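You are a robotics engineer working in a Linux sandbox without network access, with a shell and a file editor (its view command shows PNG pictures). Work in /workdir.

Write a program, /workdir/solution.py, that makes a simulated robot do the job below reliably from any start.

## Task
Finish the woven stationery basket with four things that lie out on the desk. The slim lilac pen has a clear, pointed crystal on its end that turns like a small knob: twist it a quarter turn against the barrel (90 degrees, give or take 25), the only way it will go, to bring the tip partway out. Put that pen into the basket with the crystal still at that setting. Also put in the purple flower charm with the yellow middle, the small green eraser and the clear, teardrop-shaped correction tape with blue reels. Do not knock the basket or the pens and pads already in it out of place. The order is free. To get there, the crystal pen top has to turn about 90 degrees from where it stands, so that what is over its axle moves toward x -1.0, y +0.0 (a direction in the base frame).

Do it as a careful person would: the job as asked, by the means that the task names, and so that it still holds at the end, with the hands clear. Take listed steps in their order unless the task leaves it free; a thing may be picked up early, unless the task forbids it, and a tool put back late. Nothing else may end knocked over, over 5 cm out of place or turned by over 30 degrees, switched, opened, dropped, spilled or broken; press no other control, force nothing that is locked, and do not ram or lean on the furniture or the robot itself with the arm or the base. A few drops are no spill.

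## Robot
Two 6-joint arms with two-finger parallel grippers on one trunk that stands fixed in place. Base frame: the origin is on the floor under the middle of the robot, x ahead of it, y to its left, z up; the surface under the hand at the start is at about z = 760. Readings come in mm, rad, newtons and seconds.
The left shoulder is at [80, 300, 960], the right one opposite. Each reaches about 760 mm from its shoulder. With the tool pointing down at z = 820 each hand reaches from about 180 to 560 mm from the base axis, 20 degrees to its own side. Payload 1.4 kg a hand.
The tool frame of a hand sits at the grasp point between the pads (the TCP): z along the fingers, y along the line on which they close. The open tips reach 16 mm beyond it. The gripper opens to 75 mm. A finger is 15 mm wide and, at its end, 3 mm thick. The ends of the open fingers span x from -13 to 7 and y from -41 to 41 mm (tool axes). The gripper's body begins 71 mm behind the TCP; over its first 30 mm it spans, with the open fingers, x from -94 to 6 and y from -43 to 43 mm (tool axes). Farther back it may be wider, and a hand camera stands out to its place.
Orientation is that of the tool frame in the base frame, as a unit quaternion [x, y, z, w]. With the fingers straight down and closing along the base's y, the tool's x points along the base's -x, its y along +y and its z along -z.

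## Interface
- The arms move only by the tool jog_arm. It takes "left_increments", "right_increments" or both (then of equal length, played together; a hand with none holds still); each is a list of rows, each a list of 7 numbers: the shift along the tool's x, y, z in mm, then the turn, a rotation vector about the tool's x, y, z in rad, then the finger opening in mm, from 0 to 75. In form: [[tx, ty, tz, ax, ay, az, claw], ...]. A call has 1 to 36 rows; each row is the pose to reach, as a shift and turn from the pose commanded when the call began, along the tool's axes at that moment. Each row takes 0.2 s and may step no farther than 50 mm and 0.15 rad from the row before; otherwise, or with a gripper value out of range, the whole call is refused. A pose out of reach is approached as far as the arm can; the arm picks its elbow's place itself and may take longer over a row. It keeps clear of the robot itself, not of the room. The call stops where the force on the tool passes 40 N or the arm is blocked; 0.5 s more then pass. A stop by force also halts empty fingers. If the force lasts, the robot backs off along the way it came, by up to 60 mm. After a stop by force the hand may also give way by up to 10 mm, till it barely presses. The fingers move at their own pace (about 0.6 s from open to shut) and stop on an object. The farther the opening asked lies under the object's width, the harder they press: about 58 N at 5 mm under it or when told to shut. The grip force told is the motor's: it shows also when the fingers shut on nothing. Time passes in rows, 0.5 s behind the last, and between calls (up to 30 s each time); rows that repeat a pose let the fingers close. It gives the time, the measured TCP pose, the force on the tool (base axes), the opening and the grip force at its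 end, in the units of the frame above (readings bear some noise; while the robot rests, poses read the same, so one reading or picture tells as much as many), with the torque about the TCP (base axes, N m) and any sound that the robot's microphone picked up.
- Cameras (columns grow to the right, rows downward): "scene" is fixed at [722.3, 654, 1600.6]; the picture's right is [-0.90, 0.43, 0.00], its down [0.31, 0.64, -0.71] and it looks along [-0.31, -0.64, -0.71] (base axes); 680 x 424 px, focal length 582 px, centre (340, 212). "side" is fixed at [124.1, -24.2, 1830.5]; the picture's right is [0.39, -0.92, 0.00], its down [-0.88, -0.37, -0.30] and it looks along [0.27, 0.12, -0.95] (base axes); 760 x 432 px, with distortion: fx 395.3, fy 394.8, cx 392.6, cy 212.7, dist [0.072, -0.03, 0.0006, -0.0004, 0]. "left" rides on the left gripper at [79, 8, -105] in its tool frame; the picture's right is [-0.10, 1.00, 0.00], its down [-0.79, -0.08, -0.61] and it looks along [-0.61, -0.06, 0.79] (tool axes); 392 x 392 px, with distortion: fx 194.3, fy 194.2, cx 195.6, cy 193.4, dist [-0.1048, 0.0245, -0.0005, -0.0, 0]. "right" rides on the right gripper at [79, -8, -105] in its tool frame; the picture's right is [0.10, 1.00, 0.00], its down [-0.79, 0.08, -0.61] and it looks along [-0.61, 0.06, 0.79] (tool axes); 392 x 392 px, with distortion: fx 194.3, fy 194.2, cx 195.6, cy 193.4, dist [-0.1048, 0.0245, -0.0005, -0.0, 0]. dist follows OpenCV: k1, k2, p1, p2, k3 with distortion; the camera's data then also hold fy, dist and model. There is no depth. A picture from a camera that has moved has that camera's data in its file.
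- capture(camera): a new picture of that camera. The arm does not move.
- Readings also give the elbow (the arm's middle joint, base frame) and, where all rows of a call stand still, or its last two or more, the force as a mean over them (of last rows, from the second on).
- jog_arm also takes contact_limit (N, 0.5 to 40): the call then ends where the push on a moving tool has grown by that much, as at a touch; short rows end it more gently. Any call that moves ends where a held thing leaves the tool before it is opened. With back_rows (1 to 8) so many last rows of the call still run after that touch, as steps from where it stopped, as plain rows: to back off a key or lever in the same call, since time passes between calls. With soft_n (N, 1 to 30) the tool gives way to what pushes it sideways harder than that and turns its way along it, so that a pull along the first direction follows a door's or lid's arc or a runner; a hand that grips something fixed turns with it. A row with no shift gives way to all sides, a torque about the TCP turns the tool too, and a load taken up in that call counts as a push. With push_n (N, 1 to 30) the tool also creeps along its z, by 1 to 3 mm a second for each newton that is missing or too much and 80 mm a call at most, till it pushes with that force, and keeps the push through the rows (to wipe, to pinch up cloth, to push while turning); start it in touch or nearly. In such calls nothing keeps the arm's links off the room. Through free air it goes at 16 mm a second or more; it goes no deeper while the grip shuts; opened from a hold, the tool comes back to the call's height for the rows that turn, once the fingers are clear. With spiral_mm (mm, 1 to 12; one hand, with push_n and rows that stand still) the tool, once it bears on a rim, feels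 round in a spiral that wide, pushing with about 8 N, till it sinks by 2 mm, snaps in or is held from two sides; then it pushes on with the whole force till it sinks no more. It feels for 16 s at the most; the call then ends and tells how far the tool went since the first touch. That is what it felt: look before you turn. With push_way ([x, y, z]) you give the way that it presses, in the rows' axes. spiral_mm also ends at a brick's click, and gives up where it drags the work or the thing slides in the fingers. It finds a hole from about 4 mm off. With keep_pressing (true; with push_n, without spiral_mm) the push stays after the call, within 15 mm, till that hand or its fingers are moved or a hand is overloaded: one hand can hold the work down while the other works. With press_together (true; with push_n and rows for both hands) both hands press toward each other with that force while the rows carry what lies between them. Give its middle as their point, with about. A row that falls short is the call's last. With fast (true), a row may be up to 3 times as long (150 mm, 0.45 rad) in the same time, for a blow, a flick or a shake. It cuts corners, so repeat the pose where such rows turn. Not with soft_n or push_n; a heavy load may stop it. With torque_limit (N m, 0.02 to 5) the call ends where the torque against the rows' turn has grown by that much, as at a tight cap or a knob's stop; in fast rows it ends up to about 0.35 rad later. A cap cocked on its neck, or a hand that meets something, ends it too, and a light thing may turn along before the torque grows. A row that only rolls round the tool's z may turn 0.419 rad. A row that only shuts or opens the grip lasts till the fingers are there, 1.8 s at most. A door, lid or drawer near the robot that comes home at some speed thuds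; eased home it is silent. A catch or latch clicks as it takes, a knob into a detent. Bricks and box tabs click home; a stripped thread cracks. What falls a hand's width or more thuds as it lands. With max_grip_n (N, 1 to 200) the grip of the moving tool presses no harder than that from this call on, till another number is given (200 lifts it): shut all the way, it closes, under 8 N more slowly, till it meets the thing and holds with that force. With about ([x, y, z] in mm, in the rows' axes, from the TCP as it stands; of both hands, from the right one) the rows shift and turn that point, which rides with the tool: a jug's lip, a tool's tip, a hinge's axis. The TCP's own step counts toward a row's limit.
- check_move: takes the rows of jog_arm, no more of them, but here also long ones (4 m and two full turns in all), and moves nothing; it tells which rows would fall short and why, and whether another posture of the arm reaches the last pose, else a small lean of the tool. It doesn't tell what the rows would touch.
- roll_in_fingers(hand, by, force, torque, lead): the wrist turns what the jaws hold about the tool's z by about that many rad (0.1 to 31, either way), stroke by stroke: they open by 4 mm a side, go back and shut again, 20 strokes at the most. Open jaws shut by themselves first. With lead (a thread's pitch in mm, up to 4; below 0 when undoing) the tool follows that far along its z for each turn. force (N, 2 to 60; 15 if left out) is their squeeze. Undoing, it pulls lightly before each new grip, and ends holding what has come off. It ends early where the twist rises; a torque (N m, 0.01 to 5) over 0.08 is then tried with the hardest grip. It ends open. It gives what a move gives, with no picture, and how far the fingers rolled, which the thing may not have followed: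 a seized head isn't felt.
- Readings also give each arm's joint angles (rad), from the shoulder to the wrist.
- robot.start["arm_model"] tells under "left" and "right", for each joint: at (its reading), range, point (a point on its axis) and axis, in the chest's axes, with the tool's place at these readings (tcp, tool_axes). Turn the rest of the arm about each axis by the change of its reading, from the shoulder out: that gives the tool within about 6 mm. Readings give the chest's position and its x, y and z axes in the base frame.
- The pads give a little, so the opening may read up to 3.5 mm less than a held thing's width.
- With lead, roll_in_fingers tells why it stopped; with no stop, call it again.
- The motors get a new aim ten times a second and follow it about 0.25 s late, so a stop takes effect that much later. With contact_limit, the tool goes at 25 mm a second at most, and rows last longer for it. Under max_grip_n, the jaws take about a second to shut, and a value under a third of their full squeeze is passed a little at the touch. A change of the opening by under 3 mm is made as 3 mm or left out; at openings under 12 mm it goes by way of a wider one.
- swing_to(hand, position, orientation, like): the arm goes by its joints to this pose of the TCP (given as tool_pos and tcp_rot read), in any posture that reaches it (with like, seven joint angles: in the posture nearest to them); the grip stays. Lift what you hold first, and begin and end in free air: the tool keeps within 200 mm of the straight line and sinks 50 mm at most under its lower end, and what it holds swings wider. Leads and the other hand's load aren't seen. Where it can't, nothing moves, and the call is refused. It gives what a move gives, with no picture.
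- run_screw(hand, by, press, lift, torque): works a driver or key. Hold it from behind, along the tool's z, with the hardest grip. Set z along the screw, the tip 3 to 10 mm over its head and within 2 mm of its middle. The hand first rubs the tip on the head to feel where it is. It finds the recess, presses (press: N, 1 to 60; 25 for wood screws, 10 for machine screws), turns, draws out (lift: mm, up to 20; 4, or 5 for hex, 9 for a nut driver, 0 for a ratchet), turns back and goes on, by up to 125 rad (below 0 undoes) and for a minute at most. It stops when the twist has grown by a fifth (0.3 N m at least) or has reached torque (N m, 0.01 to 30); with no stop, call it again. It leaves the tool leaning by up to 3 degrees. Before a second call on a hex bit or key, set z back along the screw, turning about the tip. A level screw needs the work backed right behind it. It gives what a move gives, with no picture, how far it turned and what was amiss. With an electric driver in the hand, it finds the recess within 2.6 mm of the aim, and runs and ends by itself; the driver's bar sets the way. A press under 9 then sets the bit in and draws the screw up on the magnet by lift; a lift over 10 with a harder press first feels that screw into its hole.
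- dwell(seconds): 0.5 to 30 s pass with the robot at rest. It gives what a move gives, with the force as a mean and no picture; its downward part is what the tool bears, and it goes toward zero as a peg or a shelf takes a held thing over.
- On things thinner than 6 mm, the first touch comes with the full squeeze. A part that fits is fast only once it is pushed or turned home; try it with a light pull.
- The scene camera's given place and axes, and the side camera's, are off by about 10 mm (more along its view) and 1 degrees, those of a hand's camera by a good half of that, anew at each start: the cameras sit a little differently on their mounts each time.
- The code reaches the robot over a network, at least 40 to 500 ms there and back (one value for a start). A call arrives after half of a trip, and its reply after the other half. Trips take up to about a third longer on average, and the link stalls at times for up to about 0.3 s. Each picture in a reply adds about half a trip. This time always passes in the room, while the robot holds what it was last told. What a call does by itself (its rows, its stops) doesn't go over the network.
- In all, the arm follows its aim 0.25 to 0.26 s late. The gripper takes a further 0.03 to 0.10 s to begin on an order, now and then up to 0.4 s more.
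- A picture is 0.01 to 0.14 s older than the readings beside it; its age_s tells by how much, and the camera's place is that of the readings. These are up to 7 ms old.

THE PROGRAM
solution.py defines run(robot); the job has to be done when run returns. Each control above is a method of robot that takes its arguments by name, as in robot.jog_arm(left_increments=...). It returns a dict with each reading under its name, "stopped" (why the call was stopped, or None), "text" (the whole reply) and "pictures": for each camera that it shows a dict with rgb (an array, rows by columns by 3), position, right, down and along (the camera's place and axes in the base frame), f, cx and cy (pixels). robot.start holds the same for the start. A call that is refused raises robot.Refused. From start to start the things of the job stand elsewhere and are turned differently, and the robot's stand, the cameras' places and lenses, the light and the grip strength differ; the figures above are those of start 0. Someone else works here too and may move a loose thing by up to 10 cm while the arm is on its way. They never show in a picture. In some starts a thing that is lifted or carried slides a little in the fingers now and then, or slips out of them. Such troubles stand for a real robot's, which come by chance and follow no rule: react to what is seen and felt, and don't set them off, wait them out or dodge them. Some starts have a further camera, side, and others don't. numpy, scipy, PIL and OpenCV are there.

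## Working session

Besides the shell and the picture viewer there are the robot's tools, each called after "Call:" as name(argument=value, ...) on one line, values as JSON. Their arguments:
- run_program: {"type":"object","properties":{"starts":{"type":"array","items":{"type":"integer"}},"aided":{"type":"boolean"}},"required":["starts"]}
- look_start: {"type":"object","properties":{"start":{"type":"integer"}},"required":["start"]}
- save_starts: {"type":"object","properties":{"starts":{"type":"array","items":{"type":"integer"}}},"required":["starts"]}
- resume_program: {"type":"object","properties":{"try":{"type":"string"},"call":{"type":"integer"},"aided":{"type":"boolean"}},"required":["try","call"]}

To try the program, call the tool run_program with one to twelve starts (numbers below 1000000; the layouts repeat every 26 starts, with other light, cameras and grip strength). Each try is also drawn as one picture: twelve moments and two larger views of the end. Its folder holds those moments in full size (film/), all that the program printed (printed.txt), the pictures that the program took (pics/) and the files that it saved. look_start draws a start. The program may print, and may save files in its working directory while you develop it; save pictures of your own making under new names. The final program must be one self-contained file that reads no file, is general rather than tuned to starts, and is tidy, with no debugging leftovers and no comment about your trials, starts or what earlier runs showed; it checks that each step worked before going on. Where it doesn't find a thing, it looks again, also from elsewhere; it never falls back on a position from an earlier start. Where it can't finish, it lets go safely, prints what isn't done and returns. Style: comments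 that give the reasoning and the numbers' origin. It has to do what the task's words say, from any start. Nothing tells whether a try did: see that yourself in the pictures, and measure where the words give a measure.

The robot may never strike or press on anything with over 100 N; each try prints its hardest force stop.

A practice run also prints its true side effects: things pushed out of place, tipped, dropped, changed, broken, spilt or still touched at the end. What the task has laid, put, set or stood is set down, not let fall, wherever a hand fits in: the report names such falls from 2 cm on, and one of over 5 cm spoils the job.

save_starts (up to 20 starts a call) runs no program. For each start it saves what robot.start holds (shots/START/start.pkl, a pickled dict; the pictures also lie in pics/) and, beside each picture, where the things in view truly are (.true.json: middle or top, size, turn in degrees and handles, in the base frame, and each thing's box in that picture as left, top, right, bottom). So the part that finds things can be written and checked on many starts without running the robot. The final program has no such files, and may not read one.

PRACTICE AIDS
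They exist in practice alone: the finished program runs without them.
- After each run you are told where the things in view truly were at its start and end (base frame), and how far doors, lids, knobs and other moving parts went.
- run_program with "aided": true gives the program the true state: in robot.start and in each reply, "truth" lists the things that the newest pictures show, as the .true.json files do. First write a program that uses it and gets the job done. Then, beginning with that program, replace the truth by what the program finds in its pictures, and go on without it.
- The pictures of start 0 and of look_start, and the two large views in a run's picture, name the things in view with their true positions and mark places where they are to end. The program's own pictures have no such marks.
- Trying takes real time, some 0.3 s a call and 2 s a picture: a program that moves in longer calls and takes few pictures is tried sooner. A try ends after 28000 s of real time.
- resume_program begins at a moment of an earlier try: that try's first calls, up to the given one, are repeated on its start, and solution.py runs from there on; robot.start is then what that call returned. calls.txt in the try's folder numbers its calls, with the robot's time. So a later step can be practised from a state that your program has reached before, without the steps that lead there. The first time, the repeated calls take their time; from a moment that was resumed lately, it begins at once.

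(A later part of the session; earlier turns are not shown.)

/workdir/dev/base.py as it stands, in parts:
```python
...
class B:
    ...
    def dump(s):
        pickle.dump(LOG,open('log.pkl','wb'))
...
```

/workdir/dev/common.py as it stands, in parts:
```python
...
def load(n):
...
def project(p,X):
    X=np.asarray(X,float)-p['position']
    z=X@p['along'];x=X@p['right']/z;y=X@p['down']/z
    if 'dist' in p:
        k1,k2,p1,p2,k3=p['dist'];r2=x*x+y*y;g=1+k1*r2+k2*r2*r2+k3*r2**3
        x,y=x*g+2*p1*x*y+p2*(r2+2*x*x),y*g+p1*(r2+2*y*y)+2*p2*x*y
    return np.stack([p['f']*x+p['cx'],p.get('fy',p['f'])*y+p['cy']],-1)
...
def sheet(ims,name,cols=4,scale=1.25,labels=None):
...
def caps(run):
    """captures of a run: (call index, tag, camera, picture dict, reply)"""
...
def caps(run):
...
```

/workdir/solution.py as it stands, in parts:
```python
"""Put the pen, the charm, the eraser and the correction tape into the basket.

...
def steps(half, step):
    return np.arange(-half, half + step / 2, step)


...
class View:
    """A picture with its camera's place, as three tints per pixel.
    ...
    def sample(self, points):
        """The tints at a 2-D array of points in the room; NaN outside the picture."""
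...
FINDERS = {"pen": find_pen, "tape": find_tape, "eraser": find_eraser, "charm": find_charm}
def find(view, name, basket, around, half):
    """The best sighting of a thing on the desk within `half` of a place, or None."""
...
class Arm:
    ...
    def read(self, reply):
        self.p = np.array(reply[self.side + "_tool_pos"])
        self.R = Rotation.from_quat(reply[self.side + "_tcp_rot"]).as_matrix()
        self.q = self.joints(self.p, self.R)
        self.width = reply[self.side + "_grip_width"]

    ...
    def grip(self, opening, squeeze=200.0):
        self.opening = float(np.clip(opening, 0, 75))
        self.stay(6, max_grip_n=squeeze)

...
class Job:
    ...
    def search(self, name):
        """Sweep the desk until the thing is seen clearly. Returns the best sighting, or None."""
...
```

```bash
cd /workdir; for s in 3 10 0 13; do echo == $s; grep -E "^(drop|low|touched|eased|PLACED|gripped|presented|basket|twisted|closed|left shift|right shift|   \[stop)" runs/013_start$s/printed.txt | cut -c1-150; done; cat > dev/t15.py <<'E'
import pickle, numpy as np
from scipy.spatial.transform import Rotation as Ro
np.set_printoptions(precision=3,suppress=True,linewidth=200)
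for d,side in (('013_start0','right'),('013_start10','right'),('013_start3','left'),('013_start13','left'),('012_start2','left')):
    L=pickle.load(open(f'runs/{d}/log.pkl','rb'))
    idx=[i for i,l in enumerate(L) if 'twist' in l[3] and 'grip' in l[3]]
    print(d)
    for i in range(idx[1]-1,idx[3]+1):
        n,kw,r,tag=L[i]
        if n=='capture':continue
        o='left' if side=='right' else 'right'
        z=Ro.from_quat(r[side+'_tcp_rot']).as_matrix()[:,2]
        print(i,tag[-30:],round(z@r[side+'_torque'],3),round(z@r[o+'_torque'],3),r[side+'_grip_width'],r[o+'_grip_width'],r[side+'_force'])
E
python dev/t15.py
```

```text
== 3
left shift [-8.7 -2.2  9.4] 0.66 [array([734. , -43.5, 828. ]), array([731., -36., 828.]), array([734., -33., 828.])]
right shift [-5.6 -0.   2.8] 0.53 [array([737., -75., 828.]), array([741.5, -79.5, 828. ]), None]
basket [735.2 -50.2 828. ] [array([732.5, -37.5, 828. ]), array([734., -36., 828.]), array([739.2, -77.2, 828. ])] true [733. -55. 809.]
touched [ 451.8 -437.1  776. ] [ 1.4  1.2 16. ]
gripped 30.5 [ 446.4 -437.5  775.5]
drop tape right [-60. -15.   0.] 18 [18.6 76.3 15.6 55.5 -5.6 78.7]
low [673.  -65.5 817.6] [ 0.3 -0.4  0.8] #38 true [675. -66. 810.] in tool [ 0.2 -2.8  7.4] 
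touched [678.  -58.6 803.9] [ 8.1  7.4 -0.2] #39 true [680. -57. 797.] in tool [ 1.9 -1.8  6.9] 
eased [678.8 -58.  805.2] #41 true [680. -56. 797.] in tool [ 2.8 -2.9  7.5] 
PLACED tape right planned 18 moved [  8.   9. -13.] rel [-45.   8. -25.]
touched [524.9 315.9 777.2] [ 0.1  4.5 17.1]
gripped 26.6 [519.3 316.  776.5]
drop eraser left [-20.  45.   0.] 36 [-26.   81.5  11.6  38.7 -10.1  88.9]
low [708.9  -3.1 831.6] [-2.9 -1.5 -3.3] #75 true [706. -15. 835.] in tool [-11.9   4.1   1.9] 
touched [711.2  -4.1 797.1] [  1.8  -3.6 -23.8] #76 true [707. -16. 798.] in tool [-12.3   1.4   2.8] 
eased [709.4  -2.5 794.2] #78 true [705. -15. 794.] in tool [-12.7   0.7   3.6] 
PLACED eraser left planned 36 moved [ 10.  -5. -15.] rel [-18.  35. -30.]
touched [312.2  42.  777. ] [-1.  -0.6 17. ]
gripped 44.4 [310.1  37.2 776.3]
drop charm right [-10. -30.   0.] 25 [ 22.1  79.1  16.2  43.7  -1.2 -98.6]
low [724.  -80.7 828.4] [2.3 0.7 4.7] #105 true [725. -67. 825.] in tool [-12.   -4.1   6.4] 
touched [731.6 -78.3 815.7] [12.5  4.2  5.5] #106 true [734. -65. 814.] in tool [-10.8  -5.6   6.1] 
eased [731.5 -77.7 815.7] #108 true [733. -66. 812.] in tool [-10.1  -3.1   6.5] 
PLACED charm right planned 25 moved [ 13.   9. -28.] rel [ 13.  -2. -25.]
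touched [ 374.7 -151.1  775.4] [ 0.6 -2.3 15.4]
gripped 6.2 [ 370.  -152.4  775.4]
presented right 1.0 grip 57.982506473972876 #131 true [384. -78. 838.] in tool [-22.9  -3.3  15.8] 
closed 10.8 (array([360.8, -35.3, 931.9]), array([-0.2,  0.4,  0.9]), -0.0)
twisted 22 10.8 (array([359.8, -35.6, 935. ]), array([-0.2,  0.4,  0.9]), 20.0)
twisted 46 10.6 (array([358.7, -35.6, 935. ]), array([-0.2,  0.4,  0.9]), 42.4)
twisted 69 10.6 (array([360. , -35.6, 935. ]), array([-0.2,  0.4,  0.9]), 65.7)
twisted 93 10.6 (array([361. , -36.4, 933. ]), array([-0.2,  0.4,  0.9]), 89.0)
drop pen right [10. 15.  0.] 13 [17.1 85.1 15.6 26.3  2.5 98.1]
low [739.5 -36.1 815.9] [-1.2  1.   4.8] #174 true [750. -55. 808.] in tool [-21.8  -0.8   7.4] 
touched [745.9 -33.7 799.5] [8.1 4.3 2.5] #175 true [757. -52. 793.] in tool [-21.2   0.3   7. ] 
eased [747.  -34.4 800.7] #177 true [757. -52. 792.] in tool [-20.6  -2.1   7.6] 
PLACED pen right planned 13 moved [ 13.   6. -11.] rel [ 38.   9. -28.]
== 10
left shift [ 0.6 -1.  11.7] 0.65 [array([728.,  21., 828.]), array([743.,  18., 828.]), array([749. ,   7.5, 828. ])]
right shift [ 0.8  7.4 -1. ] 0.63 [array([737. ,  46.5, 828. ]), array([753.5,  55.5, 828. ]), array([764. ,  64.5, 828. ])]
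basket [748.   30.5 828. ] [array([747.5,  18. , 828. ]), array([743.,  18., 828.]), array([753.5,  55.5, 828. ])] true [733.  45. 809.]
touched [ 517.2 -291.8  774.5] [ 6.2 -2.  14.4]
gripped 29.6 [ 516.4 -292.5  774.3]
drop tape right [-30. -45.   0.] 37 [ 27.2  81.6  11.5  37.9  -1.2 -79. ]
low [712.9 -16.1 833.9] [-0.6  0.5 -1. ] #38 true [721. -29. 811.] in tool [17.7 13.7 16. ] 
touched [718.  -12.9 816.6] [ 6.8  4.9 -4.5] #39 true [728. -26. 796.] in tool [18.3 11.3 15.2] 
eased [717.1 -14.  821.3] #41 true [726. -27. 798.] in tool [18.2 14.  16.3] 
PLACED tape right planned 37 moved [ 11.   5. -12.] rel [  4. -67. -23.]
touched [293.5 303.6 782.9] [-0.   1.7 22.9]
gripped 24.9 [292.4 304.4 780.6]
drop eraser left [-30.  45.   0.] 22 [-20.2  78.5  15.5  45.7  -8.6  90. ]
low [715.8  76.1 829.5] [ 0.5 -2.   8.2] #84 true [720.  71. 812.] in tool [-0.7 -7.5 17.1] 
touched [717.9  75.2 798.2] [ 5.4 -3.9 -9.7] #85 true [723.  70. 782.] in tool [-0.6 -6.3 16.6] 
eased [719.3  75.4 799.7] #87 true [724.  69. 782.] in tool [-1.7 -7.3 17.9] 
PLACED eraser left planned 22 moved [ 5. -3. -8.] rel [ -4.  21. -35.]
touched [367.1 193.5 774. ] [ 2.1 -0.7 14. ]
gripped 44.4 [365.4 193.9 773.7]
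drop charm left [10. 30.  0.] 28 [-22.5  84.8  12.9  29.4   0.9  99.3]
low [754.6  62.7 828.5] [1.4 0.4 2.2] #113 true [757.  59. 813.] in tool [-4.5 -9.9 11.9] 
touched [760.7  60.1 811. ] [10.1 -3.3 -1.1] #114 true [764.  57. 798.] in tool [-3.3 -8.2 10.6] 
eased [760.6  59.7 813.7] #116 true [764.  57. 798.] in tool [ -3.3 -10.5  12. ] 
PLACED charm left planned 28 moved [  7. -24. -16.] rel [ 38. -12. -27.]
touched [380.7 -58.8 777.5] [ 2.2  0.1 17.5]
gripped 6.1 [375.3 -57.7 777.1]
presented left -1.0 grip 69.04090960871689 #142 true [397.  85. 827.] in tool [36.6 -7.2 13.8] 
closed 10.7 (array([391.1,  39.7, 924.1]), array([-0. , -0.4,  0.9]), -0.0)
twisted 22 10.4 (array([393. ,  40.4, 921.9]), array([-0.1, -0.5,  0.9]), 18.7)
twisted 46 10.4 (array([393. ,  40.3, 920.9]), array([-0.1, -0.5,  0.9]), 41.4)
twisted 70 10.4 (array([392.9,  40.2, 920.8]), array([-0.1, -0.5,  0.9]), 64.4)
twisted 93 10.4 (array([393.9,  41.2, 919.8]), array([-0.1, -0.5,  0.9]), 87.0)
drop pen left [-20. -45.   0.] 17 [ -22.    85.6   13.6   27.8    0.5 -100.3]
low [723.5 -13.  813.5] [ 0.1 -0.3 -2. ] #189 true [730. -43. 806.] in tool [25.8  0.8 18.2] 
touched [732.7 -17.3 806.9] [12.1 -5.7  5.6] #190 true [739. -47. 803.] in tool [25.9 -0.8 16.3] 
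eased [733.1 -16.6 809.4] #192 true [739. -48. 803.] in tool [27.2  1.7 17.8] 
PLACED pen left planned 17 moved [10.  2. -3.] rel [ 16. -91.  -9.]
== 0
left shift [ 2.8 -4.7 -6.4] 0.63 [array([711.5,  40.5, 828. ]), array([698. ,  37.5, 828. ]), array([701.,  39., 828.])]
right shift [ 1.5 -2.6 -1.5] 0.71 [array([696.5,  39. , 828. ]), array([696.5,  39. , 828. ]), array([698.,  39., 828.])]
basket [690.  34. 828.] [array([672.5,  24. , 828. ]), array([701.,  39., 828.]), array([696.5,  39. , 828. ])] true [683.  45. 809.]
touched [ 388.1 -165.8  775. ] [ 2.4 -1.4 15. ]
gripped 29.5 [ 390.3 -164.3  775. ]
drop tape right [-50.  30.   0.] 18 [26.4 80.9 12.4 50.5  8.1 99.1]
low [640.2  64.7 829.2] [ 2.1  3.2 12.1] #39 true [642.  65. 814.] in tool [-3.7 -7.7 12.7] 
touched [646.1  68.1 812.7] [10.7  8.   8.8] #40 true [650.  69. 799.] in tool [-3.8 -5.5 12.6] 
eased [648.1  68.5 815.5] #42 true [651.  69. 799.] in tool [-4.4 -8.3 13.9] 
PLACED tape right planned 18 moved [  7.   8. -20.] rel [-25.  32. -30.]
touched [234.4 300.9 786.7] [ 0.3 -3.4 26.7]
gripped 24.2 [233.4 301.1 785.3]
drop eraser left [-70. -15.   0.] 13 [ -24.    76.2   13.3   70.     4.7 -102.3]
low [621.   16.3 816.3] [ 1.7 -2.1  3.6] #82 true [619.  22. 789.] in tool [-5.4 13.2 24. ] 
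touched [623.6  12.9 808.1] [ 7.1 -6.8  7.5] #83 true [624.  18. 783.] in tool [-5.5 10.6 22.7] 
eased [625.6  11.6 822.8] #85 true [626.  17. 796.] in tool [-6.  11.7 24. ] 
PLACED eraser left planned 13 moved [  2.   1. -15.] rel [-55. -27. -28.]
touched [303.3 323.3 779.5] [ 0.4 -1.9 19.5]
gripped 46.1 [302.3 323.9 778.2]
drop charm left [-10.  60.   0.] 19 [-23.9  76.3  16.8  58.6   6.2  98.6]
low [678.8  92.6 823.8] [ 0.9 -1.1  5.2] #109 true [684.  94. 806.] in tool [ 0.6 -5.5 17.8] 
touched [686.4  90.3 812.9] [11.2 -4.6  6.9] #110 true [693.  92. 796.] in tool [ 1.3 -4.9 17.5] 
eased [687.5  90.4 825.3] #112 true [694.  92. 807.] in tool [ 0.8 -5.7 18.6] 
PLACED charm left planned 19 moved [ -2.  -4. -23.] rel [  9.  43. -25.]
touched [325.3 -70.2 779.3] [ 5.  -2.2 19.2]
gripped 6.7 [327.7 -70.6 779.1]
presented left -1.0 grip 74.9962669948614 #143 true [348.  86. 825.] in tool [38.3  2.6 11.9] 
closed 11.1 (array([334.8,  43.5, 922.3]), array([-0.1, -0.4,  0.9]), 0.0)
twisted 22 11.1 (array([336.8,  44.4, 921.3]), array([-0.1, -0.4,  0.9]), 10.9)
twisted 45 11.1 (array([337.8,  45.4, 921.3]), array([-0.1, -0.4,  0.9]), 12.0)
twisted 69 11.1 (array([337.8,  45.4, 920.3]), array([-0.1, -0.4,  0.9]), 16.2)
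twisted 92 11.1 (array([337.8,  44.4, 920.3]), array([-0.1, -0.4,  0.9]), 16.7)
drop pen left [-10.   0.   0.] 12 [ -23.3   79.5   12.    58.1   13.5 -111.8]
low [680.9  30.3 822.2] [ 3.5 -2.3 11.1] #186 true [682.   0. 797.] in tool [29.8 14.9 21. ] 
touched [691.7  26.2 812.2] [17.1 -7.6 14.1] #187 true [697.  -5. 786.] in tool [30.2 13.9 24.1] 
eased [691.5  26.9 819.6] #189 true [696.  -5. 792.] in tool [30.8 15.5 24.7] 
PLACED pen left planned 12 moved [ 0.  0. -6.] rel [ 13. -50. -23.]
== 13
left shift [1.9 2.4 7.3] 0.55 [None, array([638., -60., 828.]), array([630.5, -58.5, 828. ])]
right shift [ 4.1 -4.8  0. ] 0.74 [array([627.5, -67.5, 828. ]), array([636.5, -54. , 828. ]), None]
basket [628.2 -50.5 828. ] [array([618.5, -31.5, 828. ]), array([634.2, -59.2, 828. ]), array([632. , -60.8, 828. ])] true [633. -55. 809.]
touched [ 228.8 -274.8  788.2] [ 2.1 -0.  28.2]
gripped 29.3 [ 227.7 -275.2  786.6]
drop tape right [-30.  15.   0.] 13 [24.7 70.3 23.2 67.5 -9.  84.5]
low [598.1 -34.2 810.5] [ 0.6 -0.1 -1.8] #66 true [607. -41. 789.] in tool [-6.  -3.1 23.3] 
touched [601.5 -28.4 803.1] [6.8 7.  2.4] #67 true [611. -35. 783.] in tool [-6.6 -2.7 22.1] 
eased [598.8 -28.7 805. ] #69 true [608. -36. 784.] in tool [-7.  -3.4 22.8] 
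PLACED tape right planned 13 moved [ 3.  5. -5.] rel [-22.  24. -30.]
touched [384.3 219.5 776.1] [ 1.5  1.9 16.1]
gripped 24.8 [384.4 218.1 775.6]
drop eraser left [-50.  60.   0.] 13 [-30.8  67.5  28.9  64.6  -9.   84.4]
low [578.    9.6 809.7] [-0.9 -1.3 -1.7] #92 true [582.   5. 798.] in tool [ 0.1  1.4 13.1] 
touched [581.5   7.7 799.2] [ 5.2 -4.8 -0.8] #93 true [585.   2. 789.] in tool [-1.4  1.7 12. ] 
eased [579.6   8.6 801.1] #95 true [584.   4. 789.] in tool [ 0.4  1.5 13.6] 
PLACED eraser left planned 13 moved [ 0. -3. -6.] rel [-49.  56. -26.]
touched [394.9 114.6 782.6] [ 0.9  7.5 22.4]
gripped 44.5 [393.3 111.9 782. ]
drop charm right [-10. -30.   0.] 16 [19.5 70.6 22.  67.6 -7.3 79.5]
   [stopped] 122 stopped in row 7 (right hand): the held thing left the tool; the commanded pose is now the measured one
touched [329.5 -40.6 779.6] [ 2.   0.7 19.6]
gripped 46.1 [332.6 -39.6 778.8]
drop charm right [-70. -15.   0.] 16 [ 30.9  65.1  32.8  64.1 -11.  -29.5]
low [559.8 -62.7 817.3] [2.5 1.2 3.7] #154 true [560. -70. 803.] in tool [ 9.1  0.7 13.2] 
touched [560.3 -62.7 808.5] [5.6 2.7 5.4] #155 true [560. -70. 794.] in tool [ 9.4  1.2 13.2] 
eased [557.9 -63.8 810.1] #157 true [558. -72. 795.] in tool [10.   0.5 14. ] 
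PLACED charm right planned 16 moved [ -2.  -8. -11.] rel [-77. -25. -25.]
touched [ 287.1 -137.8  779.2] [ 2.5  4.5 19.1]
gripped 6.1 [ 287.6 -137.7  778.6]
presented right 1.0 grip 56.00810562971428 #180 true [286. -80. 844.] in tool [-19.6   3.8   7.4] 
closed 11.2 (array([280. , -45.6, 943.9]), array([-0.1,  0.3,  0.9]), 0.4)
twisted 23 11.2 (array([279.9, -45.8, 945.9]), array([-0.1,  0.3,  0.9]), 22.8)
twisted 46 11.2 (array([280. , -45.8, 946.9]), array([-0.1,  0.3,  0.9]), 46.1)
twisted 69 11.2 (array([280. , -45.9, 947. ]), array([-0.1,  0.3,  0.9]), 69.7)
twisted 93 11.0 (array([280. , -45.6, 943.9]), array([-0.1,  0.3,  0.9]), 93.5)
drop pen right [10. 30.  0.] 10 [21.7 77.1 14.5 63.4  0.9 98.2]
low [638.8 -19.4 811.3] [1.5 1.6 1.5] #217 true [651. -46. 795.] in tool [-30.   -1.6  14.8] 
touched [645.  -16.9 790.5] [10.6  5.3 -7. ] #218 true [657. -43. 776.] in tool [-29.4  -1.3  13. ] 
eased [643.4 -17.9 794.1] #220 true [655. -44. 779.] in tool [-29.3  -1.8  13.4] 
PLACED pen right planned 10 moved [-5. -1. -3.] rel [ 17.  10. -33.]
013_start0
171 >stow>twist>settle>follow>send -0.038 0.008 74.5 6.7 [-4.4, -4.7, -1.2]
172 empt>stow>twist>grip>stay>send -0.003 0.007 24.6 6.7 [-2.1, -0.8, -0.1]
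173 empt>stow>twist>grip>stay>send -0.002 -0.053 11.1 6.7 [-1.9, -1.2, 0.4]
174 t>stow>twist>slide>follow>send 0.121 -0.062 11.1 6.4 [-0.3, -0.7, 0.2]
175 t>stow>twist>slide>follow>send 0.183 -0.114 11.1 6.6 [3.9, 3.3, 1.1]
176 t>stow>twist>slide>follow>send 0.188 -0.086 11.1 6.4 [3.5, 3.6, 2.0]
177 t>stow>twist>slide>follow>send 0.179 -0.102 11.1 6.6 [1.8, 2.2, 2.0]
178 empt>stow>twist>grip>stay>send 0.087 -0.062 50.1 6.6 [1.7, 2.1, 0.7]
013_start10
174 >stow>twist>settle>follow>send -0.057 0.039 74.8 6.1 [-4.9, -5.1, -0.5]
175 empt>stow>twist>grip>stay>send -0.026 -0.017 24.4 6.1 [1.3, 0.9, 1.0]
176 empt>stow>twist>grip>stay>send -0.022 0.087 10.7 6.1 [-4.6, -3.1, -0.5]
177 t>stow>twist>slide>follow>send 0.107 0.007 10.4 6.1 [5.2, 2.7, 2.4]
178 t>stow>twist>slide>follow>send 0.073 -0.031 10.4 6.1 [4.4, 4.1, 1.9]
179 t>stow>twist>slide>follow>send 0.103 -0.017 10.4 6.1 [3.3, 2.7, 2.5]
180 t>stow>twist>slide>follow>send 0.044 -0.007 10.4 6.1 [3.1, 3.5, 2.7]
181 empt>stow>twist>grip>stay>send 0.014 -0.047 50.5 6.1 [1.4, 0.7, 1.3]
013_start3
160 t>stow>twist>slide>follow>send -0.035 -0.055 74.9 6.2 [4.1, -3.1, 1.4]
161 empt>stow>twist>grip>stay>send 0.014 -0.017 25.2 6.2 [3.1, -0.2, -0.4]
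162 empt>stow>twist>grip>stay>send 0.003 0.004 10.8 6.2 [3.7, -3.4, 0.4]
163 t>stow>twist>slide>follow>send 0.069 -0.05 10.8 6.2 [-3.6, 3.4, -2.6]
164 t>stow>twist>slide>follow>send 0.034 -0.023 10.6 6.2 [-4.0, 2.5, -0.9]
165 t>stow>twist>slide>follow>send 0.048 0.008 10.6 6.2 [2.0, -1.7, 0.8]
166 t>stow>twist>slide>follow>send 0.066 -0.041 10.6 6.2 [1.9, -2.0, 2.0]
167 empt>stow>twist>grip>stay>send 0.073 0.005 49.7 6.2 [2.5, -3.5, 1.9]
013_start13
205 t>stow>twist>slide>follow>send -0.064 -0.042 74.7 6.1 [2.8, -3.5, 0.7]
206 empt>stow>twist>grip>stay>send -0.055 -0.014 25.0 6.1 [1.8, -1.6, -0.3]
207 empt>stow>twist>grip>stay>send -0.016 -0.015 11.2 6.1 [2.6, -3.0, 0.5]
208 t>stow>twist>slide>follow>send 0.039 0.014 11.2 6.1 [-1.1, 0.0, -1.4]
209 t>stow>twist>slide>follow>send 0.103 0.024 11.2 6.1 [-2.5, 0.4, -1.4]
210 t>stow>twist>slide>follow>send 0.081 -0.025 11.2 6.1 [1.6, -1.9, 1.0]
211 t>stow>twist>slide>follow>send 0.076 -0.03 11.0 6.1 [2.8, -3.7, 1.4]
212 empt>stow>twist>grip>stay>send -0.008 -0.012 50.0 6.1 [2.7, -4.0, 1.3]
012_start2
70  stow>twist>grip>stay>send -0.01 -0.027 24.9 6.2 [-1.3, 2.1, -0.7]
71  stow>twist>grip>stay>send -0.069 0.033 11.1 6.2 [-0.8, 0.8, -0.3]
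73  stow>twist>slide>follow>send 0.117 -0.045 10.8 6.2 [-3.5, 3.5, -0.6]
74  stow>twist>slide>follow>send 0.065 -0.04 10.4 6.2 [-4.3, 3.6, 0.6]
75  stow>twist>slide>follow>send 0.078 -0.016 10.6 6.2 [-3.5, 1.5, 0.2]
76  stow>twist>slide>follow>send 0.079 -0.016 10.6 6.2 [-0.7, -0.2, 2.1]
77  stow>twist>slide>follow>send 0.011 -0.035 10.4 6.2 [-0.4, -0.6, 3.0]
78  stow>twist>slide>follow>send 0.044 -0.01 10.4 6.2 [1.3, -1.5, 2.7]
80  stow>twist>grip>stay>send 0.026 -0.029 49.5 6.2 [1.1, -1.4, 1.2]
```

```bash
cd /workdir; cat > dev/ev.py <<'E'
import sys; sys.path.insert(0,'/workdir/dev'); sys.path.insert(0,'/workdir')
from common import *
import re
from scipy.spatial.transform import Rotation as Ro
np.set_printoptions(precision=2,suppress=True,linewidth=200)
TN={'pen': 'lilac crystal pen', 'tape': 'correction tape supply reel', 'eraser': 'marbled eraser', 'charm': 'flower charm'}
def items(d):
    """survey and hover pictures of an aided run with the state then"""
    txt=open(f'/workdir/runs/{d}/printed.txt').read()
    sh={s:np.array(re.search(s+r' shift \[(.*?)\]',txt).group(1).split(),float) for s in ('left','right')}
    basket=np.array(re.search(r'^basket \[(.*?)\]',txt,re.M).group(1).split(),float)
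    L=pickle.load(open(f'/workdir/runs/{d}/log.pkl','rb'));T={};Ts=[]
    for l in L:
        T=dict(T);T.update({t['name']:t for t in l[2].get('truth',[])});Ts.append(T)
    for i,tag,cam,pic,r in caps(d):
        if any(k in tag for k in ('search','left_out','aim_at','pick')):
            yield dict(d=d,i=i,tag=tag,cam=cam,pic=pic,shift=sh[cam],basket=basket,p=np.array(r[cam+'_tool_pos']),R=Ro.from_quat(r[cam+'_tcp_rot']).as_matrix(),T=Ts[i])
E
cat > dev/t16.py <<'E'
from ev import *
import solution as S
ims=[];lab=[];seen=[]
for d in ('013_start3','013_start10','013_start0','013_start13'):
    for it in items(d):
        v=S.View(it['pic'],it['shift'])
        for n in TN:
            s=S.find(v,n,it['basket'],it['p'],330)
            if s is None or s.misfit>0.33: continue
            t=it['T'].get(TN[n]) or it['T'].get('correction tape')
            if t and np.linalg.norm(np.array(t['centre'][:2])-s.grip[:2])<55: continue
            if any(k[0]==d and k[1]==n and np.linalg.norm(k[2]-s.grip)<30 for k in seen): continue
            seen.append((d,n,s.grip))
            im=it['pic']['rgb'].copy();u=project(it['pic'],s.grip)
            cv2.circle(im,tuple(int(x) for x in u),22,(255,0,0),1)
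            ims.append(im);lab.append(f"{d[9:]} {it['i']} {n} {s.misfit:.2f} {s.grip[0]-it['basket'][0]:.0f} {s.grip[1]-it['basket'][1]:.0f}")
print(len(ims));sheet(ims[:30],'fp.png',6,0.8,lab)
E
cd dev; time python t16.py
```

```text
46
real	3m20.740s
user	3m30.168s
sys	0m10.048s
```

View /workdir/view/fp.png

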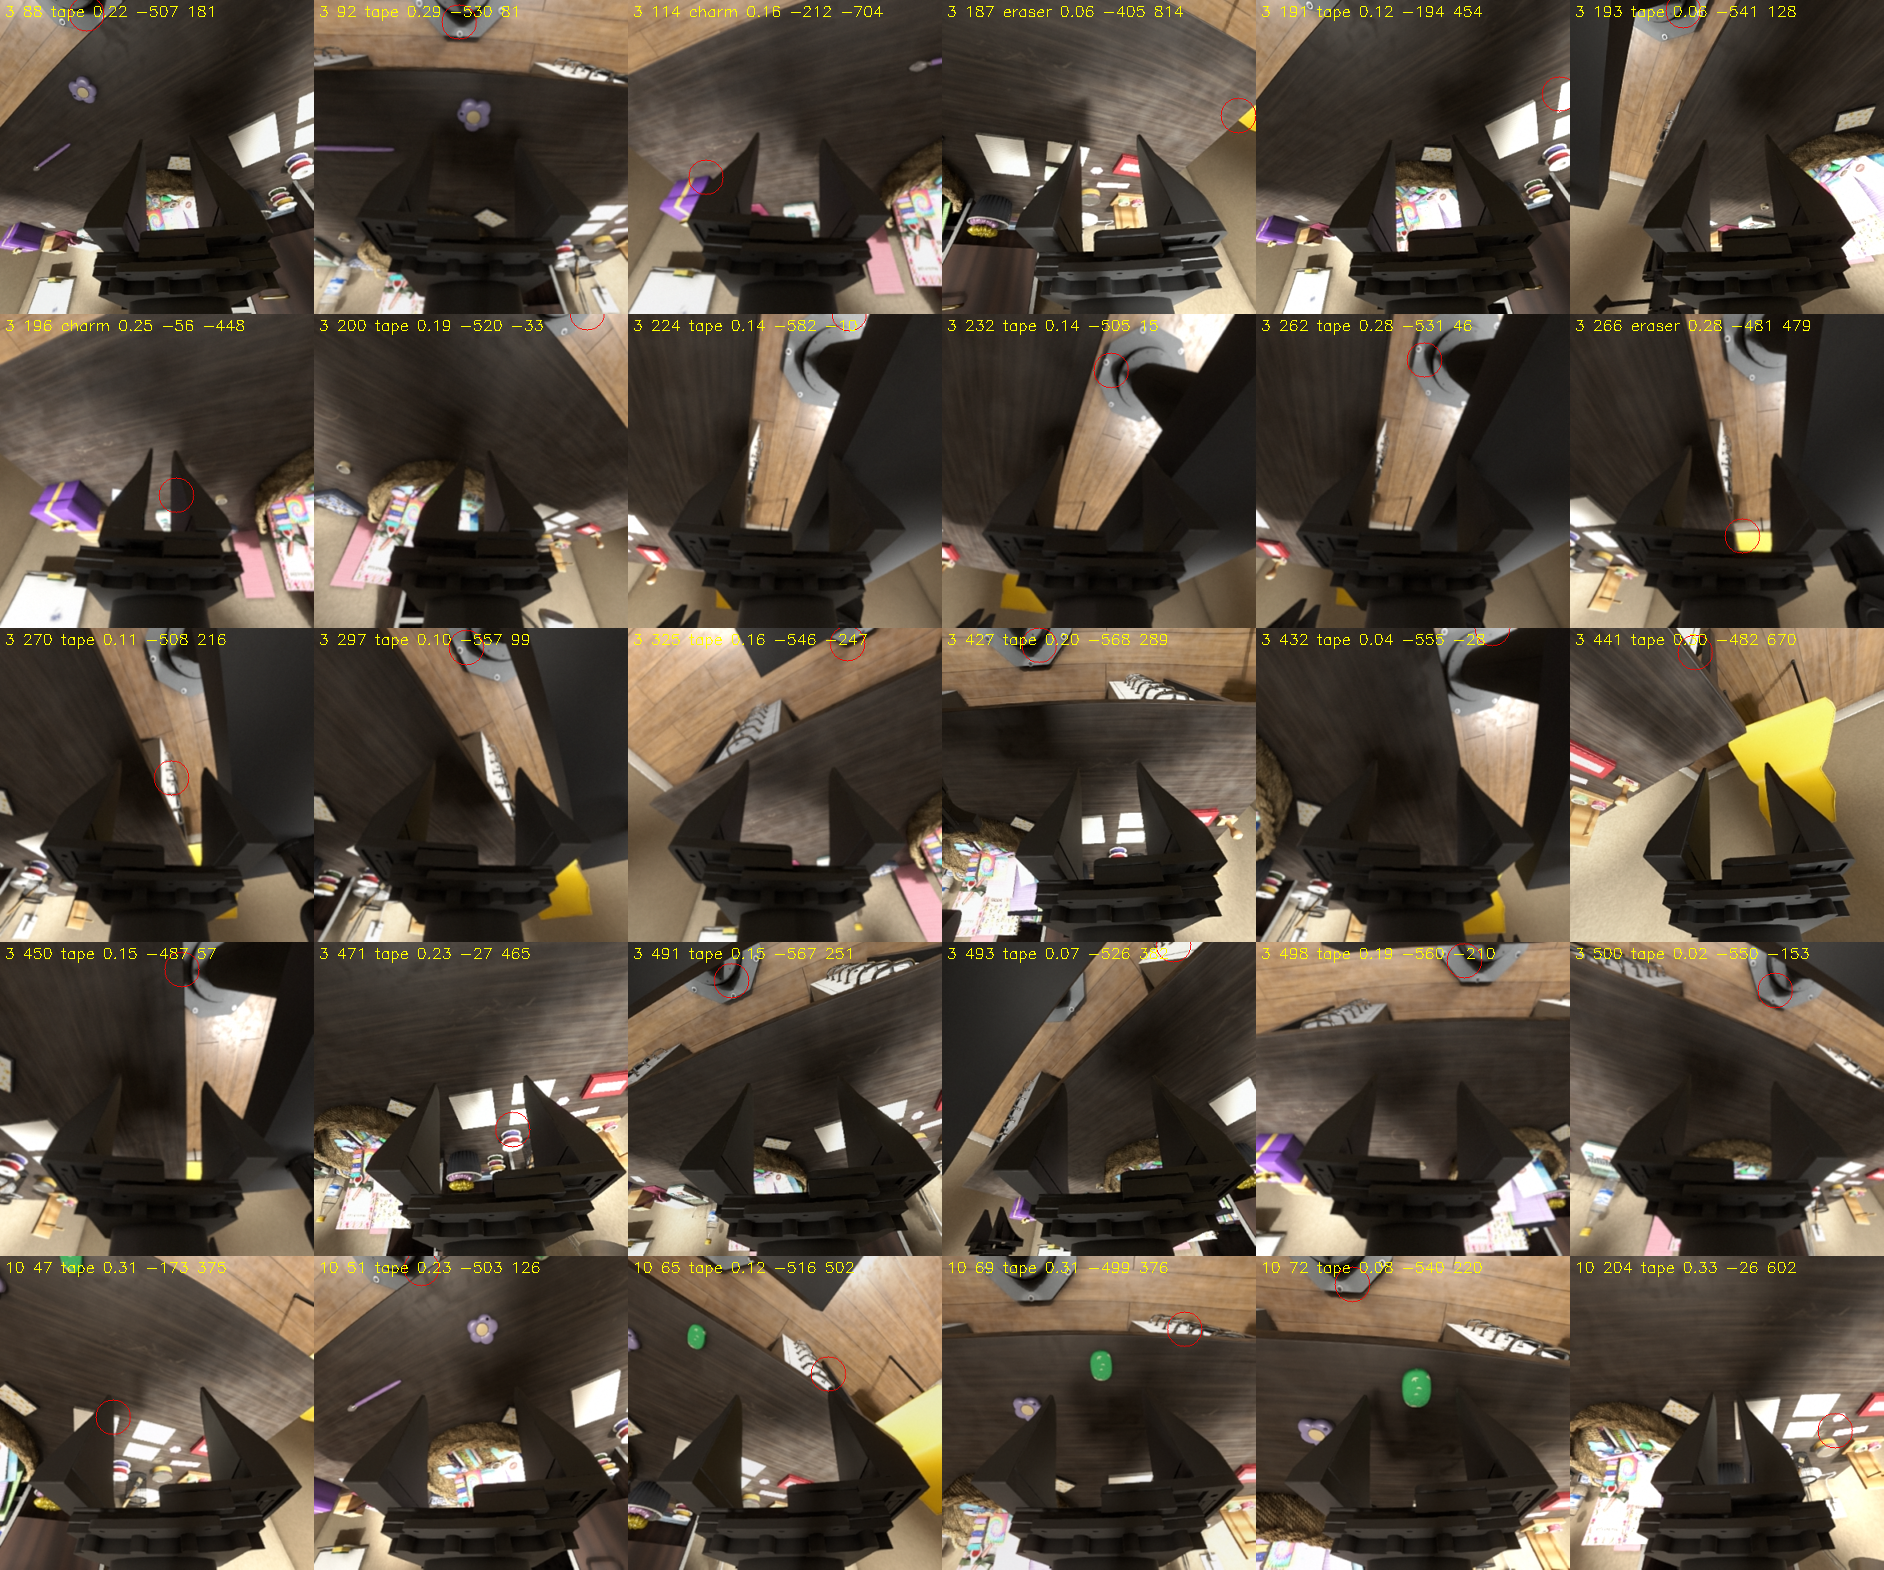

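```bash
cd /workdir/dev; cat > t17.py <<'E'
from ev import *
import solution as S
from multiprocessing import Pool
from scipy import ndimage
def grid(view,basket,around,half):
    x, y = np.meshgrid(around[0] + S.steps(half, 1), around[1] + S.steps(half, 1), indexing="ij")
    points = np.dstack([x, y, np.full_like(x, 767)])
    tints = view.sample(points)
    desk = np.isfinite(tints[..., 0]) & (x > basket[0]-500) & (x < basket[0] - 30) & (np.abs(y-basket[1])<600)
    for z in (770, 840, 920):
        share = min((z - 760) / (view.position[2] - 760), 1)
        desk &= np.hypot(*(points + share * (view.position - points) - basket).T[:2]).T > 170
    if not desk.any(): return None
    dark = desk & (tints[..., 2] <= np.median(tints[desk, 2]))
    return np.where(desk[..., None], tints - np.median(tints[dark], 0), 0).astype(np.float32),desk,points[0,0,:2]
def work(it):
    v=S.View(it['pic'],it['shift']);g=grid(v,it['basket'],it['p'],330);out=[]
    if g is None: return out
    t,desk,o=g
    for n in TN:
        for s in S.FINDERS[n](*cv2.split(t)):
            if s.misfit>0.4: continue
            pos=o+s.grip;tt=it['T'].get(TN[n]) or it['T'].get('correction tape')
            ok=bool(tt and np.linalg.norm(np.array(tt['centre'][:2])-pos)<55)
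            a=np.radians(np.arange(0,360,5));c=np.array(s.grip)+(15*s.axis if n=='tape' else 0)
            ring=(c+45*np.c_[np.cos(a),np.sin(a)]).T
            rt=np.array([ndimage.map_coordinates(t[...,k],ring,order=0) for k in range(3)]);rv=ndimage.map_coordinates(desk.astype(float),ring,order=0)>0
            i,j=np.round(c).astype(int);patch=np.pad(t,((50,50),(50,50),(0,0)))[i:i+101,j:j+101]
            core=patch[28:73,28:73]
            out.append(dict(d=it['d'],i=it['i'],tag=it['tag'],n=n,ok=ok,m=s.misfit,rel=pos-it['basket'][:2],valid=rv.mean(),good=(rv&(np.abs(rt[1])<0.28)&(np.abs(rt[0])<0.08)).mean(),rb=np.percentile(rt[2],80),blue=np.percentile(core[...,1],97),dist=np.linalg.norm(v.position[:2]-pos),pic=cv2.resize(it['pic']['rgb'][::1],(392,392)),uv=project(it['pic'],[*pos,767])))
    return out
if __name__=='__main__':
    its=[it for d in ('013_start3','013_start10','013_start0','013_start13','012_start2','012_start3','012_start4','010_start2') for it in items(d)]
    with Pool(2) as P: R=sum(P.map(work,its,8),[])
    pickle.dump(R,open('/tmp/cands.pkl','wb'))
E
time python t17.py; cat > t18.py <<'E'
from ev import *
R=pickle.load(open('/tmp/cands.pkl','rb'))
for n in TN:
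    for ok in (True,False):
        r=[x for x in R if x['n']==n and x['ok']==ok and x['m']<0.33]
        print(n,ok,len(r))
        if r:
            for k in ('m','valid','good','rb','blue','dist'): print('    ',k,np.percentile([x[k] for x in r],[0,10,50,90,100]))
E
python t18.py
```

```text
pen True 42
     m [0.01 0.02 0.06 0.17 0.25]
     valid [0.57 1.   1.   1.   1.  ]
     good [0.51 0.89 0.92 0.93 0.93]
     rb [0.13 0.17 0.45 0.81 1.08]
     blue [0.29 0.32 0.39 0.41 0.43]
     dist [ 54.18  71.35 124.59 231.09 290.91]
pen False 0
tape True 24
     m [0.01 0.03 0.08 0.12 0.23]
     valid [0.64 0.72 1.   1.   1.  ]
     good [0.64 0.72 1.   1.   1.  ]
     rb [0.13 0.21 0.45 0.71 0.8 ]
     blue [0.59 0.68 0.93 1.2  1.29]
     dist [ 43.7   54.4   80.33 182.36 254.67]
tape False 78
     m [0.05 0.09 0.2  0.31 0.32]
     valid [0.15 0.38 0.49 0.62 1.  ]
     good [0.1  0.33 0.45 0.59 1.  ]
     rb [0.   0.26 0.63 1.13 1.61]
     blue [0.12 0.31 0.34 0.39 0.72]
     dist [ 33.21  55.66 200.73 369.63 456.94]
eraser True 25
     m [0.01 0.02 0.05 0.16 0.25]
     valid [0.58 0.7  1.   1.   1.  ]
     good [0.58 0.69 1.   1.   1.  ]
     rb [0.   0.06 0.45 0.77 1.01]
     blue [0.62 0.63 0.68 0.75 0.83]
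     dist [  7.51  69.33  84.29 225.77 389.72]
eraser False 2
     m [0.21 0.22 0.25 0.29 0.3 ]
     valid [0.38 0.38 0.38 0.38 0.38]
     good [0.24 0.24 0.24 0.25 0.25]
     rb [0. 0. 0. 0. 0.]
     blue [0. 0. 0. 0. 0.]
     dist [400.25 400.37 400.89 401.4  401.53]
charm True 44
     m [0.01 0.02 0.04 0.22 0.33]
     valid [0.71 1.   1.   1.   1.  ]
     good [0.71 0.93 1.   1.   1.  ]
     rb [-0.13  0.13  0.43  0.75  1.04]
     blue [0.24 0.36 0.41 0.45 0.49]
     dist [ 17.28  76.01 124.77 270.89 406.11]
charm False 5
     m [0.13 0.17 0.25 0.29 0.31]
     valid [0.6  0.61 0.65 0.67 0.68]
     good [0.6  0.61 0.62 0.67 0.68]
     rb [0.37 0.55 0.83 0.87 0.87]
     blue [0.18 0.19 0.22 0.23 0.23]
     dist [374.64 376.45 381.73 400.68 401.19]
real	0m54.788s
user	1m36.477s
sys	0m6.533s
```

```bash
cd /workdir/dev; cat > t18.py <<'E'
from ev import *
R=pickle.load(open('/tmp/cands.pkl','rb'))
ims=[];lab=[]
for x in R:
    if (not x['ok'] and ((x['n']=='tape' and x['blue']>0.42) or x['n'] in('charm','pen'))) or (x['ok'] and x['m']>0.2):
        print({k:(np.round(v,2) if not isinstance(v,str) else v[-18:]) for k,v in x.items() if k not in('pic','uv')})
        im=x['pic'].copy();cv2.circle(im,tuple(int(u) for u in x['uv']),22,(255,0,0),1);ims.append(im);lab.append(f"{x['n']} {x['ok']} {x['m']:.2f}")
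sheet(ims[:30],'fp.png',6,0.8,lab)
E
python t18.py | sed 's/np.float..//g; s/np.int64//g' | cut -c1-230
```

```text
Traceback (most recent call last):
  File "/workdir/dev/t18.py", line 6, in <module>
    print({k:(np.round(v,2) if not isinstance(v,str) else v[-18:]) for k,v in x.items() if k not in('pic','uv')})
              ~~~~~~~~^^^^^
numpy._core._exceptions._UFuncOutputCastingError: Cannot cast ufunc 'multiply' output from dtype('float64') to dtype('bool') with casting rule 'same_kind'
```

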